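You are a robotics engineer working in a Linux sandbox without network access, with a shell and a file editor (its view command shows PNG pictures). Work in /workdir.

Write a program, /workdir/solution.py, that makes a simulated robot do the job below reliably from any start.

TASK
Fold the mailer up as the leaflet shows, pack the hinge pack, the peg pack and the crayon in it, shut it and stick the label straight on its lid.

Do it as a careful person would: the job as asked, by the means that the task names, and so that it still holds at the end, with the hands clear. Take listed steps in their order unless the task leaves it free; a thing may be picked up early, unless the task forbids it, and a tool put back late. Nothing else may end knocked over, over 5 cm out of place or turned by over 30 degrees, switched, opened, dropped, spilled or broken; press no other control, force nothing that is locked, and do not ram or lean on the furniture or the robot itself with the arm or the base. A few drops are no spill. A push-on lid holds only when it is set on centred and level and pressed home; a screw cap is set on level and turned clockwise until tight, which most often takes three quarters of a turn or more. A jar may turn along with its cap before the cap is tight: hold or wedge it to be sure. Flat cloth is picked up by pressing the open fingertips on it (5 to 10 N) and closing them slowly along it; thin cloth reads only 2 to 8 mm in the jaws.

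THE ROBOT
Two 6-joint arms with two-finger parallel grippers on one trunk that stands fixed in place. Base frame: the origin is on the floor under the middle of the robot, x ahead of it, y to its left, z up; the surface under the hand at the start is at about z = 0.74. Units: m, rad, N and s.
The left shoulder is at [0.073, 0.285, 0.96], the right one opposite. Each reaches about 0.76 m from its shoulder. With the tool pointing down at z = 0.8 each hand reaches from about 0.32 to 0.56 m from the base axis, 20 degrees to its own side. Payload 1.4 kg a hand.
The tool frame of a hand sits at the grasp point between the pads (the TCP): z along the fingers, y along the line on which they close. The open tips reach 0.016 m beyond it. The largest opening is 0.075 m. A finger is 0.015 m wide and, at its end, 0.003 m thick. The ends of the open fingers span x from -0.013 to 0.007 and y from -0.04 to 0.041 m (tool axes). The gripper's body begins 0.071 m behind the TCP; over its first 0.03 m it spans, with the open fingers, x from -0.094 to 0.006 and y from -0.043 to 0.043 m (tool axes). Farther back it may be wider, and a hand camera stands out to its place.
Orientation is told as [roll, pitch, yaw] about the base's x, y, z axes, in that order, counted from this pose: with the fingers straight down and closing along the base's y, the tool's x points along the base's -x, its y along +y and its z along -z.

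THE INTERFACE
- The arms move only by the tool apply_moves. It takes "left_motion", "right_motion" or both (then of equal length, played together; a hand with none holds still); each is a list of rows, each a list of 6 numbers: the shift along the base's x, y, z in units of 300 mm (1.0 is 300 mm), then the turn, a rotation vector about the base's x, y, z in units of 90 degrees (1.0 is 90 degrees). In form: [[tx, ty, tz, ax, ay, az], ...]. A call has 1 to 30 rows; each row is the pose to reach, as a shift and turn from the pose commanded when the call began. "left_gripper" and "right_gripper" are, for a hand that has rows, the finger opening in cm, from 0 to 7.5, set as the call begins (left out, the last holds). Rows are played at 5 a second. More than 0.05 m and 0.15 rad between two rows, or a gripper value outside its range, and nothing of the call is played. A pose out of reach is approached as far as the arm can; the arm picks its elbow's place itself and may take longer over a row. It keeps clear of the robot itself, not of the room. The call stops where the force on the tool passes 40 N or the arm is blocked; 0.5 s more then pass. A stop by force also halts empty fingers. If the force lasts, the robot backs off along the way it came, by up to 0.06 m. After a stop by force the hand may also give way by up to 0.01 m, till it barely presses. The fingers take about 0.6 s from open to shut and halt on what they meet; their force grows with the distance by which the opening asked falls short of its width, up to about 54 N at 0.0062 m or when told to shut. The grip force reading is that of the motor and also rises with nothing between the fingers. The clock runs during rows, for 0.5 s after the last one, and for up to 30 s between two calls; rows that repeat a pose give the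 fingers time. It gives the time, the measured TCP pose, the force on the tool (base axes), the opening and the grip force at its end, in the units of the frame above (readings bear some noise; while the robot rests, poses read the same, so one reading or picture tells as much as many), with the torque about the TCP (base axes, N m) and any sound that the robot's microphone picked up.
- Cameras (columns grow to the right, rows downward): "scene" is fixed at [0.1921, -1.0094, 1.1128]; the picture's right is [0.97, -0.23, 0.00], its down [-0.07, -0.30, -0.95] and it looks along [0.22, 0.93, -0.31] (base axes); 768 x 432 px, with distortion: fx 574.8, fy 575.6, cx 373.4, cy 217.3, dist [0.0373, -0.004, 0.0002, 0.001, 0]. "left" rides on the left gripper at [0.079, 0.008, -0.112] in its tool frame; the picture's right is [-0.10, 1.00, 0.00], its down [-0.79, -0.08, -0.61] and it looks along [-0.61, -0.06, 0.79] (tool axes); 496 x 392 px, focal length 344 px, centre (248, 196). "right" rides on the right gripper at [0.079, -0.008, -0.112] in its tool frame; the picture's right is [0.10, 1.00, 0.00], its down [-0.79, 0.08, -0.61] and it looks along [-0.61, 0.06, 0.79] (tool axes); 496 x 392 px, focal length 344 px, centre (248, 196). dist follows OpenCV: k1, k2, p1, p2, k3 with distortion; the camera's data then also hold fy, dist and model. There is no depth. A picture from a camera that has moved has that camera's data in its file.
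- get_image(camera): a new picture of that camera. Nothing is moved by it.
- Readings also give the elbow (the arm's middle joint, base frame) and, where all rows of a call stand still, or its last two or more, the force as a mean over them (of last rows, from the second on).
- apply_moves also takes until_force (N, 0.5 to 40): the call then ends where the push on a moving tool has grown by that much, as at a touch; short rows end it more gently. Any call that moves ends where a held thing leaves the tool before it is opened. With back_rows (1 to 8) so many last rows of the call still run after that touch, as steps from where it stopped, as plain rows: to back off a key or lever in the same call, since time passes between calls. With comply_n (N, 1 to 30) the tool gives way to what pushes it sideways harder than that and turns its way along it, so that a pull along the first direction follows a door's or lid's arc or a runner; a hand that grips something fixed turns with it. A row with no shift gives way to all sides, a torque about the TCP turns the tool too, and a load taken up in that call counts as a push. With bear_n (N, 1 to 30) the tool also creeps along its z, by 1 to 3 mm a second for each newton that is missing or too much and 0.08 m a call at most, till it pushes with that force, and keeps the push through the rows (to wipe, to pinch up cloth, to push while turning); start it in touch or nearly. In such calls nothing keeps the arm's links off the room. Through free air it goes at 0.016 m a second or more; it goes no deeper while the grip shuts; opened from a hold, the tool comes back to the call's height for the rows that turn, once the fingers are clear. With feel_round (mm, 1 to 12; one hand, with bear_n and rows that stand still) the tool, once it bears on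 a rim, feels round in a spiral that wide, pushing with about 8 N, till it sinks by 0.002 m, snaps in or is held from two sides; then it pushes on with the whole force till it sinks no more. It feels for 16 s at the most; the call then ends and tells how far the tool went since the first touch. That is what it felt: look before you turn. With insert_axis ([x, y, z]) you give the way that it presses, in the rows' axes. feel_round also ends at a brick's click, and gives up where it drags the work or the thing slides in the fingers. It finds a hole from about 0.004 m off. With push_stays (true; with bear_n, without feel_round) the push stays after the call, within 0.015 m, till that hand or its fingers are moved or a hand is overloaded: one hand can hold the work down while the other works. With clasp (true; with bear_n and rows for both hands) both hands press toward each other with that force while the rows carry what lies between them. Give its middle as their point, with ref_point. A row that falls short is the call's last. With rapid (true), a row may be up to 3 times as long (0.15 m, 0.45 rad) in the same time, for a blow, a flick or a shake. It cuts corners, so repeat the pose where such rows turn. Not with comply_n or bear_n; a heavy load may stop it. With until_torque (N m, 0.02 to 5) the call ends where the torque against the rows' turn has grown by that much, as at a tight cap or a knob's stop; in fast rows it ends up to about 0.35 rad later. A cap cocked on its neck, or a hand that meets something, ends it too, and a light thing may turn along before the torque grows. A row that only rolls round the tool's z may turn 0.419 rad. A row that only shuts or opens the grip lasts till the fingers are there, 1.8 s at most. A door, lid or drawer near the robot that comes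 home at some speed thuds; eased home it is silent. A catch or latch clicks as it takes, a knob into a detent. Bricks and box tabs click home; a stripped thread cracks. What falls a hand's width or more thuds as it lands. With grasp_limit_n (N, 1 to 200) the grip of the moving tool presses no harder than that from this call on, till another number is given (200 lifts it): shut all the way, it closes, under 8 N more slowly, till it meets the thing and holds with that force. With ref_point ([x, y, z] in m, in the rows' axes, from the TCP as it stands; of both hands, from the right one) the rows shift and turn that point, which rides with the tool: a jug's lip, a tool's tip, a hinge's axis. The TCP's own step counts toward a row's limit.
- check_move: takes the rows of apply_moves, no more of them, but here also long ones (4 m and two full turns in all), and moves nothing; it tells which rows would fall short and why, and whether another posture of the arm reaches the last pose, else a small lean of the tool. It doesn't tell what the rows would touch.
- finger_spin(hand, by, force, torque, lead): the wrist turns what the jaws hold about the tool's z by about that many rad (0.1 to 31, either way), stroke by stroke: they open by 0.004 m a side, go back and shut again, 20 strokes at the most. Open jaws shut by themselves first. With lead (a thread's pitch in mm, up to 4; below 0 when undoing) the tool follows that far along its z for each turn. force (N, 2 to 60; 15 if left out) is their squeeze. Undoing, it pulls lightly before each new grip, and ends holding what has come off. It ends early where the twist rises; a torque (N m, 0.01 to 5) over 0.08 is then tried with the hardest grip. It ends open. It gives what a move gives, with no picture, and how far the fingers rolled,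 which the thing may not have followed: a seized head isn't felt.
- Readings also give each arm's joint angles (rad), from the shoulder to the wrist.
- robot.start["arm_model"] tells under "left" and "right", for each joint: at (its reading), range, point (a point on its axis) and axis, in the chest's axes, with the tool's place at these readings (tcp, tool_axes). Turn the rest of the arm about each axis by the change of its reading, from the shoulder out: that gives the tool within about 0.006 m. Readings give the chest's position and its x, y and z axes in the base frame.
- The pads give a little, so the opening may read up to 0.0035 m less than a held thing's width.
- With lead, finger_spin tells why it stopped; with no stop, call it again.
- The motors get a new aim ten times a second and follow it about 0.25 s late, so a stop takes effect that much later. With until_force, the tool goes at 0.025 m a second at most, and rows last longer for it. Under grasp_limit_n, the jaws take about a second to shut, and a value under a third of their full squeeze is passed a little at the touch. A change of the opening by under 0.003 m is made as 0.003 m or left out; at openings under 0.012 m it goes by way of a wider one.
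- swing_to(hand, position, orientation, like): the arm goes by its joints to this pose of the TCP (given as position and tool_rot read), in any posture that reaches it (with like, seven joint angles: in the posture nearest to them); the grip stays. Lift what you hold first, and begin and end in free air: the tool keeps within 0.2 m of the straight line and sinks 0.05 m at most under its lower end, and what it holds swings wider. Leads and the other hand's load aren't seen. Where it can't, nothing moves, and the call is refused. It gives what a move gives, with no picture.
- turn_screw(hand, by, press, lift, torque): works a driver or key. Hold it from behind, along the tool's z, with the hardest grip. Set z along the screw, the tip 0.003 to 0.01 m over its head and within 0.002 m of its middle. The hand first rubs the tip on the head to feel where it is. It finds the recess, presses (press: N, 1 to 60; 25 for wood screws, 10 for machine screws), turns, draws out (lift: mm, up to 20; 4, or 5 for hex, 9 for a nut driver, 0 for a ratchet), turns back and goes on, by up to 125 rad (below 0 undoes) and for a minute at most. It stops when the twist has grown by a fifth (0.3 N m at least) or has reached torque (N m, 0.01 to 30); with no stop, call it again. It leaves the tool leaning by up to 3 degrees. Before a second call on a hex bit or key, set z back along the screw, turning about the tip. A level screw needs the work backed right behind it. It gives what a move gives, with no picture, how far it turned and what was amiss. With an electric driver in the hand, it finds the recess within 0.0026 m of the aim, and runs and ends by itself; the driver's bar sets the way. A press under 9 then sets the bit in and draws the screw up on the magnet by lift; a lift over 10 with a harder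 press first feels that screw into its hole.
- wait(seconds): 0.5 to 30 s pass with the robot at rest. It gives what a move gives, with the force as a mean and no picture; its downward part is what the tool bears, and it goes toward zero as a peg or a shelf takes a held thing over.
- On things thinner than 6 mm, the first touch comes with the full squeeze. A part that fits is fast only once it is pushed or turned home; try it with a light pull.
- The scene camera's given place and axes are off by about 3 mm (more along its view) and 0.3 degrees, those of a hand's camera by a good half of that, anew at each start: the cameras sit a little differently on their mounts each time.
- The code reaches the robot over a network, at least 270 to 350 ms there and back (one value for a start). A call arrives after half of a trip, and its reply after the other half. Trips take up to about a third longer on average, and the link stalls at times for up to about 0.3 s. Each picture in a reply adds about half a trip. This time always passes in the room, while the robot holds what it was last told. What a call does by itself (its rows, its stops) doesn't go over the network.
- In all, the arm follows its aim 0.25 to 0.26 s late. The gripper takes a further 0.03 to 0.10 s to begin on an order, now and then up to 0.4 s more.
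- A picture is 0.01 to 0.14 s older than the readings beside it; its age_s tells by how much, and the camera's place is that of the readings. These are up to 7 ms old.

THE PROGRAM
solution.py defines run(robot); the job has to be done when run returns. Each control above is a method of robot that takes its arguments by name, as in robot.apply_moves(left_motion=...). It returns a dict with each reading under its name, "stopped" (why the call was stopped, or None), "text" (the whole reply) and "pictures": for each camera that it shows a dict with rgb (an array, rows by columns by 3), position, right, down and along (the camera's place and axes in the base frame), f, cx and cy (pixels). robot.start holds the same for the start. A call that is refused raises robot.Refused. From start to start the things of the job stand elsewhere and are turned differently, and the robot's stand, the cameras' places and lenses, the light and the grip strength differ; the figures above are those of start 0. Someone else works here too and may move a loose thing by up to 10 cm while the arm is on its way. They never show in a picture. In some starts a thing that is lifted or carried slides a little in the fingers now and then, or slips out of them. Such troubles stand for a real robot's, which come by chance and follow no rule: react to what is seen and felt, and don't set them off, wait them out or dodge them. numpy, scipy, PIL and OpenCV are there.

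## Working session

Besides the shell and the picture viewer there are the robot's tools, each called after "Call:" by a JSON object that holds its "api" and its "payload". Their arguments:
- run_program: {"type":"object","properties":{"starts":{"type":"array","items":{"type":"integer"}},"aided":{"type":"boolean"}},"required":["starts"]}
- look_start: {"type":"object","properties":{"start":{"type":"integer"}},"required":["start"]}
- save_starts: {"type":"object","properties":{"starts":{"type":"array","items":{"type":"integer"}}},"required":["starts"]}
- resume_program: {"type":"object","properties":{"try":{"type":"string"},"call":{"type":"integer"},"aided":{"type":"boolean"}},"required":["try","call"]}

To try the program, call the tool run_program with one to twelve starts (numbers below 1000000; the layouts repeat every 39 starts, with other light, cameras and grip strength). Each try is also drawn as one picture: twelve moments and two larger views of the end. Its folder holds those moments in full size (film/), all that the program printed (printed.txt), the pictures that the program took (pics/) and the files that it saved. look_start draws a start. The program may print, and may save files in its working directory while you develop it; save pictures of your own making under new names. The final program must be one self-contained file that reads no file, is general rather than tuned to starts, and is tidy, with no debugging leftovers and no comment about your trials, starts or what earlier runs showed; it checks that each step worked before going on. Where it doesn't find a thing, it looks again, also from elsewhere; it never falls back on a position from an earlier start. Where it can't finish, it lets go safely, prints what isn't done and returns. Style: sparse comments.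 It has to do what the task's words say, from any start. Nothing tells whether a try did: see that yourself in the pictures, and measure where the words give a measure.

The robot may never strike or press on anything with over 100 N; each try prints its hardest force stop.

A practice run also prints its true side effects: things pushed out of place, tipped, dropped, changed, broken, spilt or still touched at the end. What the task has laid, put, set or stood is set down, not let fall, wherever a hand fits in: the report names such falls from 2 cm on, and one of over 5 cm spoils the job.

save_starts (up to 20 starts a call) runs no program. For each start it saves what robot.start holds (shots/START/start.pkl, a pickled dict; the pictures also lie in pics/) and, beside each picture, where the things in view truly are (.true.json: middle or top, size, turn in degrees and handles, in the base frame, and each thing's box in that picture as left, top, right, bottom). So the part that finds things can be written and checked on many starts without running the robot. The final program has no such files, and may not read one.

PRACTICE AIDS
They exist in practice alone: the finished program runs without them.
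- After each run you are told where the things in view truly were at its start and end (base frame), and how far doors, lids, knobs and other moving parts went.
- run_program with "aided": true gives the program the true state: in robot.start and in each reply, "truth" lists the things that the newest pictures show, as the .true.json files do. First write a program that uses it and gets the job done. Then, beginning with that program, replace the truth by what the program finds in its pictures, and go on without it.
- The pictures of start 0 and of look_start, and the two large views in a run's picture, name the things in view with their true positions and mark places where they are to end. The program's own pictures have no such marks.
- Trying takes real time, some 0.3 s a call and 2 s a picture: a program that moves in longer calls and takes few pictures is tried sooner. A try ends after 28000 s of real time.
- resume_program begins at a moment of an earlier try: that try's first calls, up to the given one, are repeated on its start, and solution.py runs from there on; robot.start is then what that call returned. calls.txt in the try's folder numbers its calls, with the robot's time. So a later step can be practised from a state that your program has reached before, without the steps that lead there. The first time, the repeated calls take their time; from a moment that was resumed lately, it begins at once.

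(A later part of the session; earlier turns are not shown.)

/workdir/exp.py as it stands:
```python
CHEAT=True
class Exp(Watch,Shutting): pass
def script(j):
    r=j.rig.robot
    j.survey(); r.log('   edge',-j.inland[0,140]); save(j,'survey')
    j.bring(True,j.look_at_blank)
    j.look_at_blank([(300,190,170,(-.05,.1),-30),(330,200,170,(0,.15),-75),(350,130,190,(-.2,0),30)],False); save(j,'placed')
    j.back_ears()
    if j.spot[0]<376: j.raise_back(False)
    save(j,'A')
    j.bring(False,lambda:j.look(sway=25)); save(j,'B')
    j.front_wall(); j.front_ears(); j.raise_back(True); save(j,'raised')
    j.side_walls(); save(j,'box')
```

```bash
cd /workdir && grep -v ' img ' runs/055_start25/log.txt | awk '/== raised/{f=1} f' | sed -E 's/ be[LR]\??=(8[5-9]|9[0-2])//g; s/ M[0-9]+,/ M/; s/ (feL|oL|tL|iL)\??=[-0-9]+//g' | cut -c1-165 | head -24; echo; grep -v ' img ' runs/035_start25/log.txt | sed -E 's/ be[LR]\??=(8[5-9]|9[0-2])//g; s/ M[0-9]+,/ M/; s/ (feL|oL|tL|iL)\??=[-0-9]+//g' | cut -c1-165 | tail -22
```

```text
== raised at call 200, real 933s
201 over t519 L(-97,31,26) d(35,42,47) F(0,-2,11) g2 R(240,-12,14) d(0,0,2) F(0,0,0) g0  M-16,-86t8 feR?=84 F?=74 B=90
202 under t521 R(201,-16,7) d(12,0,-5) F(4,-2,-0) g0  M-12,-86t7 feR?=84 F?=74 B=90
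203 lower t523 L(-98,33,26) d(37,43,46) F(-1,-1,10) g2 R(174,-17,48) d(4,-2,-4) F(1,-0,-1) g0  M-10,-87 tR=10 iR=9 oR=29 feR=84 F?=74 B=90
204 up t527 R(79,-18,95) d(11,0,-2) F(2,1,1) g0  M-10,-87 tR=11 iR=9 oR=90 feR=91 F?=74 B?=90
205 open t529 R(82,-15,82) d(-5,6,11) F(0,0,3) g46  M-10,-87 tR=40 iR=13 oR=90 feR=93 F?=74 B?=90
206 over t532 R(91,-16,48) d(-24,26,23) F(-2,1,4) g46  M-10,-87 tR=57 iR=74 oR=88 feR=88 F?=74 B?=90
207 down t535 R(73,-11,22) d(-16,12,12) F(-1,-1,2) g42  M-10,-87 tR=46 iR=99 oR=89 feR=89 F?=74 B?=90
208 close t537 R(75,-11,23) d(-11,1,-0) F(-1,1,-2) g32  M-10,-87 tR=42 iR=111 oR=89 feR=89 F?=74 B?=90
209 close t539 R(80,-10,22) d(-11,2,-3) F(-0,2,-2) g23  M-10,-87 tR=44 iR=117 oR=90 feR=89 F?=74 B?=90
210 close t540 R(84,-10,24) d(-10,2,-4) F(-3,3,-3) g13  M-10,-87 tR=49 iR=124 oR=90 feR=90 F?=74 B?=90
211 deep t542 R(85,-9,22) d(-10,3,5) F(-0,-0,1) g14  M-11,-86 tR=49 iR=123 oR=90 feR=90 F?=74 B?=90
212 flush t544 L(-101,35,26) d(67,52,53) F(3,-2,10) g2 R(92,-7,21) d(-49,25,17) F(-5,0,1) g8  M-12,-86 tR=56 iR=124 oR=90 feR=90 F?=74 B?=90
213 slide t546 R(93,-7,8) d(-60,44,25) F(-6,1,3) g18  M-13,-85 tR=50 iR=123 oR=90 feR=90 F?=74 B?=90
214 ease t549 L(-96,33,26) d(39,43,47) F(-2,-2,11) g2 R(88,-8,14) d(-10,4,-0) F(-1,2,-0) g15  M-14,-86 tR=50 iR=122 oR=90 feR=90 F?=74 B?=90
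215 off t551 R(94,-14,74) d(-1,-2,-4) F(-0,0,0) g16  M-15,-86 tR=32 iR=75 oR=59 feR=84 F?=74 B?=90
216 shut t553 R(93,-7,77) d(-0,1,3) F(0,-1,1) g0  M-15,-86 tR=32 iR=74 oR=52 feR=84 F?=74 B?=90
217 land t554 R(92,-6,68) d(-1,2,8) F(0,-0,4) g0  M-15,-86 tR=34 iR=82 oR=50 feR=84 F?=74 B?=90
218 seat t557 R(93,-7,67) d(-13,31,34) F(-0,-1,15) g0  M-15,-86 tR=34 iR=82 oR=50 feR=85 F?=74 B?=90
219 seat t559 R(93,-8,66) d(-23,53,50) F(0,-3,21) g0  M-15,-86 tR=34 iR=82 oR=51 feR=87 F?=74 B?=90
220 off t561 R(94,-9,84) d(1,-1,-2) F(0,-1,1) g0  M-15,-86 tR=31 iR=72 oR=51 feR=84 F?=74 B?=90
   clicks 0
221 look t564 R(196,-69,169) d(1,1,-1) F(1,-1,-1) g0  M-15,-86 tR?=31 iR=72 oR?=51 feR?=84 F=74 B=90
   LOOK err [-0.   2.   0.3] moved [3.  4.6 0. ] 

136 up t326 R(96,-8,82) d(1,-0,-3) F(-1,-0,-1) g30  M6,-95 tR=74 iR=105 oR=90 feR=90 F?=83 beL?=93 B=89
137 shut t328 R(93,-6,75) d(-1,2,3) F(0,-0,1) g0  M6,-95 tR=74 iR=105 oR=90 feR=90 F?=83 beL?=93 B=89
138 land t329 R(94,-7,63) d(-0,1,3) F(-0,-0,1) g0  M6,-95 tR=74 iR=105 oR=90 feR=90 F=83 beL?=93 B=89
139 push t331 R(96,-10,58) d(-7,9,10) F(1,-0,2) g0  M6,-95 tR=76 iR=103 oR=90 feR=90 F=83 beL?=93 B=89

140 push t333 R(97,-11,57) d(-16,21,21) F(-1,-0,8) g0  heard: click, click M6,-95 tR=81 iR=98 oR=90 feR=90 F=88 beL?=93 B=89

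141 push t335 R(97,-11,56) d(-27,36,33) F(0,-1,14) g0  M6,-95 tR=84 iR=97 oR=90 feR=90 F=88 beL?=93 B=89

142 push t337 R(99,-12,53) d(-42,55,47) F(-1,-2,23) g0  M6,-95 tR=94 iR=86 oR=90 feR=90 F=88 beL?=93 B=89
 -0.222, 1.202]
right joints allow a turn about the tool's z of: [1.396, -2.967]
chest position: [-0.0003, 0.0001, 0.9599]
chest axes: [[1.0, 0.0, 0.0003], [0.0, 1.0, -0.0001], [-0.0003, 0.0001, 1.0]]
143 off t340 R(100,-13,99) d(1,-1,-4) F(-0,-0,-1) g0  M5,-94 tR=93 iR=86 oR=90 feR=89 F?=88 beL?=93 B=89
== pressed at call 144, real 44s
145 open t343 L(-96,38,25) d(0,-0,-0) F(0,-1,-0) g25  M5,-94 tR=93 iR=86 oR=90 feR=89 F?=88 B=89
```

```bash
cd /workdir && grep -v ' img ' runs/055_start25/log.txt | awk '/== B /{f=1} f' | sed -E 's/ be[LR]\??=(8[5-9]|9[0-2])//g' | grep -E 'fold|land|off|hold|turn|raise|pinch|choice' | cut -c1-130 | head -34
```

```text
111 land t286 R(44,-82,6) d(-1,1,4) F(-1,-1,1) g75  M388,-17,-93
117 off t303 R(45,-93,47) d(0,0,-1) F(-2,1,1) g75  M386,-17,-93 F=15
   choice 0 10
123 hold t316 L(-50,-10,-3) d(60,76,72) F(-3,-1,30) g0  M386,-17,-93 F=15
   choice 0.5 10
125 land t321 R(55,-96,12) d(0,1,4) F(2,-1,9) g50  M386,-17,-93 F=15
126 fold t328 R(57,-6,26) d(-8,-23,5) F(-1,-6,6) g51  M394,-19,-89 F=124
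129 off t347 R(53,-40,81) d(-2,2,0) F(-0,1,-0) g50  M394,-19,-89 F=74
130 off t349 L(-48,-8,76) d(1,-2,-1) F(1,0,-1) g0  M394,-19,-89 F=74
   choice 0 10
136 hold t361 R(133,-0,4) d(-21,30,50) F(2,0,23) g0  M394,-19,-89 F=74
   choice 20 10
139 pinch t368 L(-123,-50,30) d(0,-3,0) F(-1,-2,0) g29  M394,-19,-89 feL=5 F=74
140 turn t375 L(-68,-38,32) d(5,-1,1) F(3,1,-2) g3  M392,-18,-88 feL=135 F=80
143 off t384 L(-96,-38,91) d(-0,-1,-4) F(-0,1,-1) g24  M392,-18,-88 feL=84 F=74
144 off t385 R(130,-0,83) d(-2,1,-1) F(-0,-0,-1) g0  M392,-18,-88 feL=84 F=74
   choice 0 10
150 hold t396 L(-134,-1,2) d(29,31,49) F(-2,-1,24) g0  M392,-18,-88 feL=84 F=74
   choice 5 10
153 pinch t404 R(124,-55,29) d(-1,-0,1) F(0,1,-0) g29  M392,-18,-88 feL=84 F=74
154 turn t411 R(71,-38,32) d(-3,-1,1) F(-1,-1,-1) g2  M390,-19,-89 feL=84 feR=134 F=82
157 off t419 R(96,-37,92) d(1,-0,-3) F(-0,-0,-1) g24  M390,-19,-89 feL=84 feR=84 F=74
158 off t421 L(-131,-3,80) d(2,-1,-1) F(-0,0,-1) g0  M390,-19,-89 feL=84 feR=84 F=74
   choice 0 10
164 hold t433 R(15,-7,-0) d(-55,67,67) F(3,-1,27) g0  M390,-19,-89 feL=84 feR=84 F=74
   choice 2 10
   choice 49.0 10
167 pinch t438 L(-92,81,26) d(4,1,3) F(0,1,1) g2  M390,-19,-89 feL=84 feR=84 F=74
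168 raise t444 L(-91,53,37) d(14,19,24) F(1,2,4) g2  M390,-19,-89 feL=84 feR=84 F=74 B=48
170 off t448 L(-97,68,67) d(-1,-3,-6) F(0,-1,-2) g32  M390,-19,-89 feL=84 feR=84 F=74 B=21
171 off t450 R(14,-10,79) d(-0,-2,-1) F(1,1,-1) g0  M394,-18,-89t21 feL=84 feR=84 F=74 B=21
   choice 0 10
177 hold t463 R(17,-7,-0) d(-53,68,68) F(3,-0,26) g0  M390,-19,-89 feL=84 feR=84 F=74 B=21
   choice -1 4
```

```bash
cd /workdir && ls && wc -l src/*.py dev.py exp.py
```

```text
__pycache__
crop.py
dev.py
devlib.py
dr
dry.py
exp.py
fitk.py
kin.py
lag.py
lg
load.py
mont.py
pics
pp.py
rect.py
res.txt
runs
search.py
shots
show.py
sm
solution.py
src
start0
v
vis.py
  235 src/a_base.py
   55 src/b_model.py
  231 src/c_look.py
   77 src/ca_things.py
   70 src/cb_track.py
  102 src/d_job.py
  107 src/da_survey.py
  127 src/db_carry.py
  143 src/e_drag.py
  299 src/f_fold.py
  104 src/h_shut.py
  202 dev.py
   13 exp.py
 1765 total
```

```bash
cd /workdir && cat src/a_base.py src/b_model.py
```

```text
"""Folds a roll-end mailer, packs it, shuts it and labels it. Lengths are in mm, angles in degrees."""
import re

import cv2
import numpy as np
from scipy import ndimage
from scipy.optimize import least_squares
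from scipy.spatial.transform import Rotation
from scipy.stats import theilslopes

HANDS = ('left', 'right')
HAND = {-1: 'left', 1: 'right'}
EX, EY, EZ = np.eye(3)
TOOL_DOWN = np.diag([-1., 1., -1.])
JOINTS = [0, 1, 3, 4, 5, 6]
JOINT_STIFFNESS = np.array([68., 72., 80., 14., 15., 9.]) * 1e3
MAX_BEND = .2
TABLE = 740.
TIP = np.array([2., 0., 16.])


class Trouble(Exception):
    """A step could not be done."""


def vec(*a):
    return np.array(a, float)


def unit(v):
    v = np.asarray(v, float)
    return v / np.linalg.norm(v)


def sin(a):
    return np.sin(np.radians(a))


def cos(a):
    return np.cos(np.radians(a))


def wrap(a, period=360):
    return (a + period / 2) % period - period / 2


def expm(v):
    return cv2.Rodrigues(np.asarray(v, float))[0]


def logm(R):
    return Rotation.from_matrix(R).as_rotvec()


def turn(axis, degrees):
    return expm(unit(axis) * np.radians(degrees))


def tool_axes(lean, camera):
    """Tool axes for a hand that rises from its tips along `lean`, with its camera toward `camera`."""
    z = -unit(lean)
    x = unit(camera - np.dot(camera, z) * z)
    return np.column_stack([x, np.cross(z, x), z])


def placed(spot):
    """(R, t) of a thing that lies on the table at (x, y, yaw)."""
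    return turn(EZ, spot[2]), vec(spot[0], spot[1], TABLE)


def shifted(pose, error):
    """A pose after a small shift and turn along its own axes."""
    p, R = pose
    return p + R @ error[:3], R @ expm(error[3:])


class Arm:
    """Kinematics, compliance, errors and latest readings of one arm."""

    def __init__(self, model, chest):
        self.zero = np.array(model['at'])[JOINTS]
        self.limits = np.array(model['range'])[JOINTS]
        self.points = np.array(model['point'])[JOINTS] * 1e3 + chest
        self.axes = np.array([unit(model['axis'][j]) for j in JOINTS])
        self.tcp = np.array(model['tcp']) * 1e3 + chest
        self.tool = Rotation.from_matrix(np.array(model['tool_axes']).T).as_matrix()
        self.offset, self.sag, self.stand, self.mount = np.zeros((4, 6))

    def chain(self, q):
        R, t, points, axes = np.eye(3), np.zeros(3), [], []
        for point, axis, angle in zip(self.points, self.axes, q - self.zero):
            points.append(R @ point + t)
            axes.append(R @ axis)
            Q = expm(axis * angle)
            t = t + R @ (point - Q @ point)
            R = R @ Q
        return R @ self.tcp + t, R @ self.tool, np.array(points), np.array(axes)

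    def forward(self, q):
        p, R, points, axes = self.chain(q)
        return p, R, np.vstack([np.cross(axes, p - points).T, axes.T])

    def true(self, pose, q):
        """Where something on the hand really is, if it is read at `pose` with joint angles q."""
        p0, R0, points, axes = self.chain(q)
        masses = ((1, 1.2, points[1:3].mean(0)), (2, 1., points[2:4].mean(0)), (3, .5, points[4]),
                  (5, 1., p0 + R0 @ (-44, 0, -120)))
        weight = sum(mass * (np.arange(6) <= link) * (np.cross(EZ, centre - points) * axes).sum(1)
                     for link, mass, centre in masses) * 9.81e-3
        p1, R1, _, _ = self.chain(q + self.offset + self.sag * weight)
        Q, tilt = R1 @ R0.T, expm(self.stand[3:])
        return points[0] + self.stand[:3] + tilt @ (p1 + Q @ (pose[0] - p0) - points[0]), tilt @ Q @ pose[1]

    def order(self, pose):
        """The command that really brings the hand to `pose`."""
        q, _ = self.inverse(*pose)
        p, R = pose
        for _ in range(2):
            p1, R1 = self.true((p, R), q - self.offset)
            p, R = p + pose[0] - p1, pose[1] @ R1.T @ R
        return p, R

    def inverse(self, p, R):
        """Joint angles for a pose, and how far (rad) they stay inside their limits; below 0 if out of reach."""
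        q = vec(np.arctan2(p[1] - self.points[0, 1], p[0] - self.points[0, 0]), .4, 1.5, 1., 1.57, 0.)
        scale = vec(1, 1, 1, 200, 200, 200)
        for _ in range(40):
            p1, R1, J = self.forward(q)
            error = np.r_[p - p1, logm(R @ R1.T)] * scale
            if error @ error < .01:
                return q, (np.array([q - self.offset - self.limits[:, 0], self.limits[:, 1] - q + self.offset])).min()
            J = J * scale[:, None]
            step = J.T @ np.linalg.solve(J @ J.T + 10 * np.eye(6), error)
            q = q + step * min(1, .4 / abs(step).max())
        return q, -1.

    def slack(self, *poses):
        """Least room (degrees) left to the joints at these poses, with a little reach to spare."""
        spare = [(p + 12 * unit(p - self.points[1]), R) for p, R in poses]
        return np.degrees(min(self.inverse(p, R)[1] for p, R in spare))

    def loaded(self, p, R, force, point):
        """The command under which the soft arm rests at (p, R) while it pushes with `force` at `point`."""
        q, _ = self.inverse(p, R)
        p0, R0, J = self.forward(q)
        bend = J.T @ np.r_[force, np.cross(point - p, force)] / JOINT_STIFFNESS
        p1, R1, _ = self.forward(q + bend * min(1, MAX_BEND / max(abs(bend).max(), 1e-9)))
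        return p + p1 - p0, R1 @ R0.T @ R

    def between(self, start, end):
        """Poses on the way from one pose to another, along which the wrist turns the way that it can."""
        q0, q1 = self.inverse(*start)[0], self.inverse(*end)[0]
        return [(start[0] + (end[0] - start[0]) * k, self.chain(q0 + (q1 - q0) * k)[1]) for k in (.25, .5, .75)]

    @property
    def tip(self):
        return self.p + self.R @ TIP


class Rig:
    """Absolute moves on top of the robot's relative rows."""

    def __init__(self, robot):
        self.robot = robot
        chest = np.array(robot.start['chest position']) * 1e3
        self.arm = {h: Arm(robot.start['arm_model'][h], chest) for h in HANDS}
        self.read(robot.start)
        for arm in self.arm.values():
            arm.sent, arm.aim = arm.reading, (arm.p, arm.R)

    def read(self, reply):
        self.reply = reply
        for h, arm in self.arm.items():
            arm.reading = (np.array(reply[h + '_position']) * 1e3,
                           Rotation.from_euler('xyz', reply[h + '_tool_rot']).as_matrix() @ TOOL_DOWN)
            arm.q = np.array(reply[h + '_joint angles'])[JOINTS]
            arm.p, arm.R = arm.true(arm.reading, arm.q)
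            arm.force = np.array(reply[h + '_force'])
            arm.torque = np.array(reply[h + '_wrist_torque']) * 1e3
            arm.width = reply[h + '_gripper_width'] * 1e3

    def move(self, paths, step=40., spin=7.5, rest=0, grip=None, retries=2, **options):
        """Plays one list of poses per hand, in step with each other. Returns False if the move fell short."""
        paths = {h: p if isinstance(p, list) else [p] for h, p in paths.items()}
        for h, opening in (grip or {}).items():
            paths.setdefault(h, [self.arm[h].aim])
            options[h + '_gripper'] = float(opening) / 10
        rows = {h: [self.arm[h].aim] for h in paths}
        for i in range(max(map(len, paths.values()))):
            legs = {}
            for h, path in paths.items():
                (p0, R0), (p1, R1) = rows[h][-1], path[min(i, len(path) - 1)]
                legs[h] = (p0, R0, p1 - p0, logm(R1 @ R0.T))
            n = int(max(max(np.linalg.norm(d) / step, np.degrees(np.linalg.norm(w)) / spin)
                        for _, _, d, w in legs.values()) - 1e-3) + 1
            for h, (p0, R0, d, w) in legs.items():
                rows[h] += [(p0 + d * k / n, expm(w * k / n) @ R0) for k in range(1, n + 1)]
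        rows = {h: r[1:] + r[-1:] * rest for h, r in rows.items()}
        self.heard = ''
        for first in range(0, len(next(iter(rows.values()))), 30):
            call = dict(options)
            for h in rows:
                arm, part = self.arm[h], rows[h][first:first + 30]
                (p0, R0), orders = arm.sent, [arm.order(pose) for pose in part]
                call[h + '_motion'] = [np.r_[(p - p0) / 300, logm(R @ R0.T) / (np.pi / 2)].tolist() for p, R in orders]
                arm.aim, arm.sent = part[-1], orders[-1]
            self.read(self.robot.apply_moves(**call))
            self.heard += self.reply.get('heard', '')
            stopped = self.reply['stopped']
            if stopped or any('out of reach' in key for key in self.reply):
                row = re.search(r'row (\d+)', stopped or '')
                done = first + (int(row[1]) if row else len(part)) - 1
                self.undone = {h: rows[h][done:] if h in rows else [self.arm[h].aim] for h in (HANDS if stopped else rows)}
                for h in self.undone:
                    self.halt(h)
                if not stopped or not retries:
                    return False
                heard = self.heard
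                arrived = self.move(self.undone, step, spin, retries=retries - 1, **options)
                self.heard += heard
                return arrived
        return True

    def halt(self, hand):
        """A move that falls short leaves the commanded pose unknown; this makes it the measured one."""
        arm, reply = self.arm[hand], self.reply
        arm.sent, arm.aim = arm.reading, (arm.p, arm.R)
        try:
            self.read(self.robot.swing_to(hand=hand, position=list(reply[hand + '_position']),
                                          orientation=list(reply[hand + '_tool_rot']), like=list(reply[hand + '_joint angles'])))
        except self.robot.Refused:
            pass

    def wait(self, seconds):
        self.read(self.robot.wait(seconds=seconds))


# The blank lies in the box frame: origin on the table under the middle of the base, x to the right, y toward the lid.
CARD = 3.
BASE_X, BASE_Y = 98.3, 54.1
WALL = 57.4
EAR_X, EAR = 94.9, 49.1
TOP_X, INNER_X, EDGE_X = 156.4, 163.1, 219.5
LID_X, LID_Y, TUCK_Y, END_Y = 87., 112.1, 216.8, 268.


def rectangle(x0, x1, y0, y1):
    return [(x0, y0), (x1, y0), (x1, y1), (x0, y1)]


def make_panels():
    """name -> (parent, point on the crease, axis about which it folds up, outline)"""
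    def both(half):
        return half + [(-x, y) for x, y in half[::-1]]

    panels = {
        'base': (None, (0, 0), EX, rectangle(-BASE_X, BASE_X, -BASE_Y, BASE_Y)),
        'front': ('base', (0, -BASE_Y), -EX, rectangle(-EAR_X, EAR_X, -BASE_Y - WALL, -BASE_Y)),
        'back': ('base', (0, BASE_Y), EX, rectangle(-EAR_X, EAR_X, BASE_Y, LID_Y)),
        'lid': ('back', (0, LID_Y), EX, rectangle(-LID_X, LID_X, LID_Y, TUCK_Y)),
        'tuck': ('lid', (0, TUCK_Y), EX, both([(82, TUCK_Y), (82, 248), (76, 262), (62, END_Y)])),
    }
    for s in (-1, 1):
        def side(parent, x, outline):
            return parent, (s * x, 0), -s * EY, [(s * u, v) for u, v in outline]
        ear = [(EAR_X, 57), (141, 57.5), (144, 60), (144, 94), (120, 108), (EAR_X, 110)]
        panels['outer', s] = side('base', BASE_X, rectangle(BASE_X, TOP_X, -55.5, 55.5))
        panels['top', s] = side(('outer', s), TOP_X, rectangle(TOP_X, INNER_X, -52, 52))
        panels['inner', s] = side(('top', s), INNER_X, [(INNER_X, -52), (EDGE_X, -49), (EDGE_X, 49), (INNER_X, 52)])
        panels['front ear', s] = side('front', EAR_X, [(x, -y) for x, y in ear])
        panels['back ear', s] = side('back', EAR_X, ear)
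        panels['wing', s] = side('lid', LID_X, [(LID_X, 114), (110, 122), (125, 140), (135.5, 160), (135.5, 192),
                                                (LID_X, 208)])
    return panels


PANELS = make_panels()
OUTLINES = [outline for _, _, _, outline in PANELS.values()]
SLOTS = [rectangle(sx * 89.4, sx * 93.8, sy * 17, sy * 40) for sx in (-1, 1) for sy in (-1, 1)]


def fold(angles):
    """name -> (R, t): what carries each panel from the flat blank to its folded place."""
    placed = {None: (np.eye(3), np.zeros(3))}
    for name, (parent, (x, y), axis, _) in PANELS.items():
        R, t = placed[parent]
        Q, pivot = turn(axis, angles.get(name, 0.)), vec(x, y, CARD / 2)
        placed[name] = (R @ Q, t + R @ (pivot - Q @ pivot))
    del placed[None]
    return placed
```

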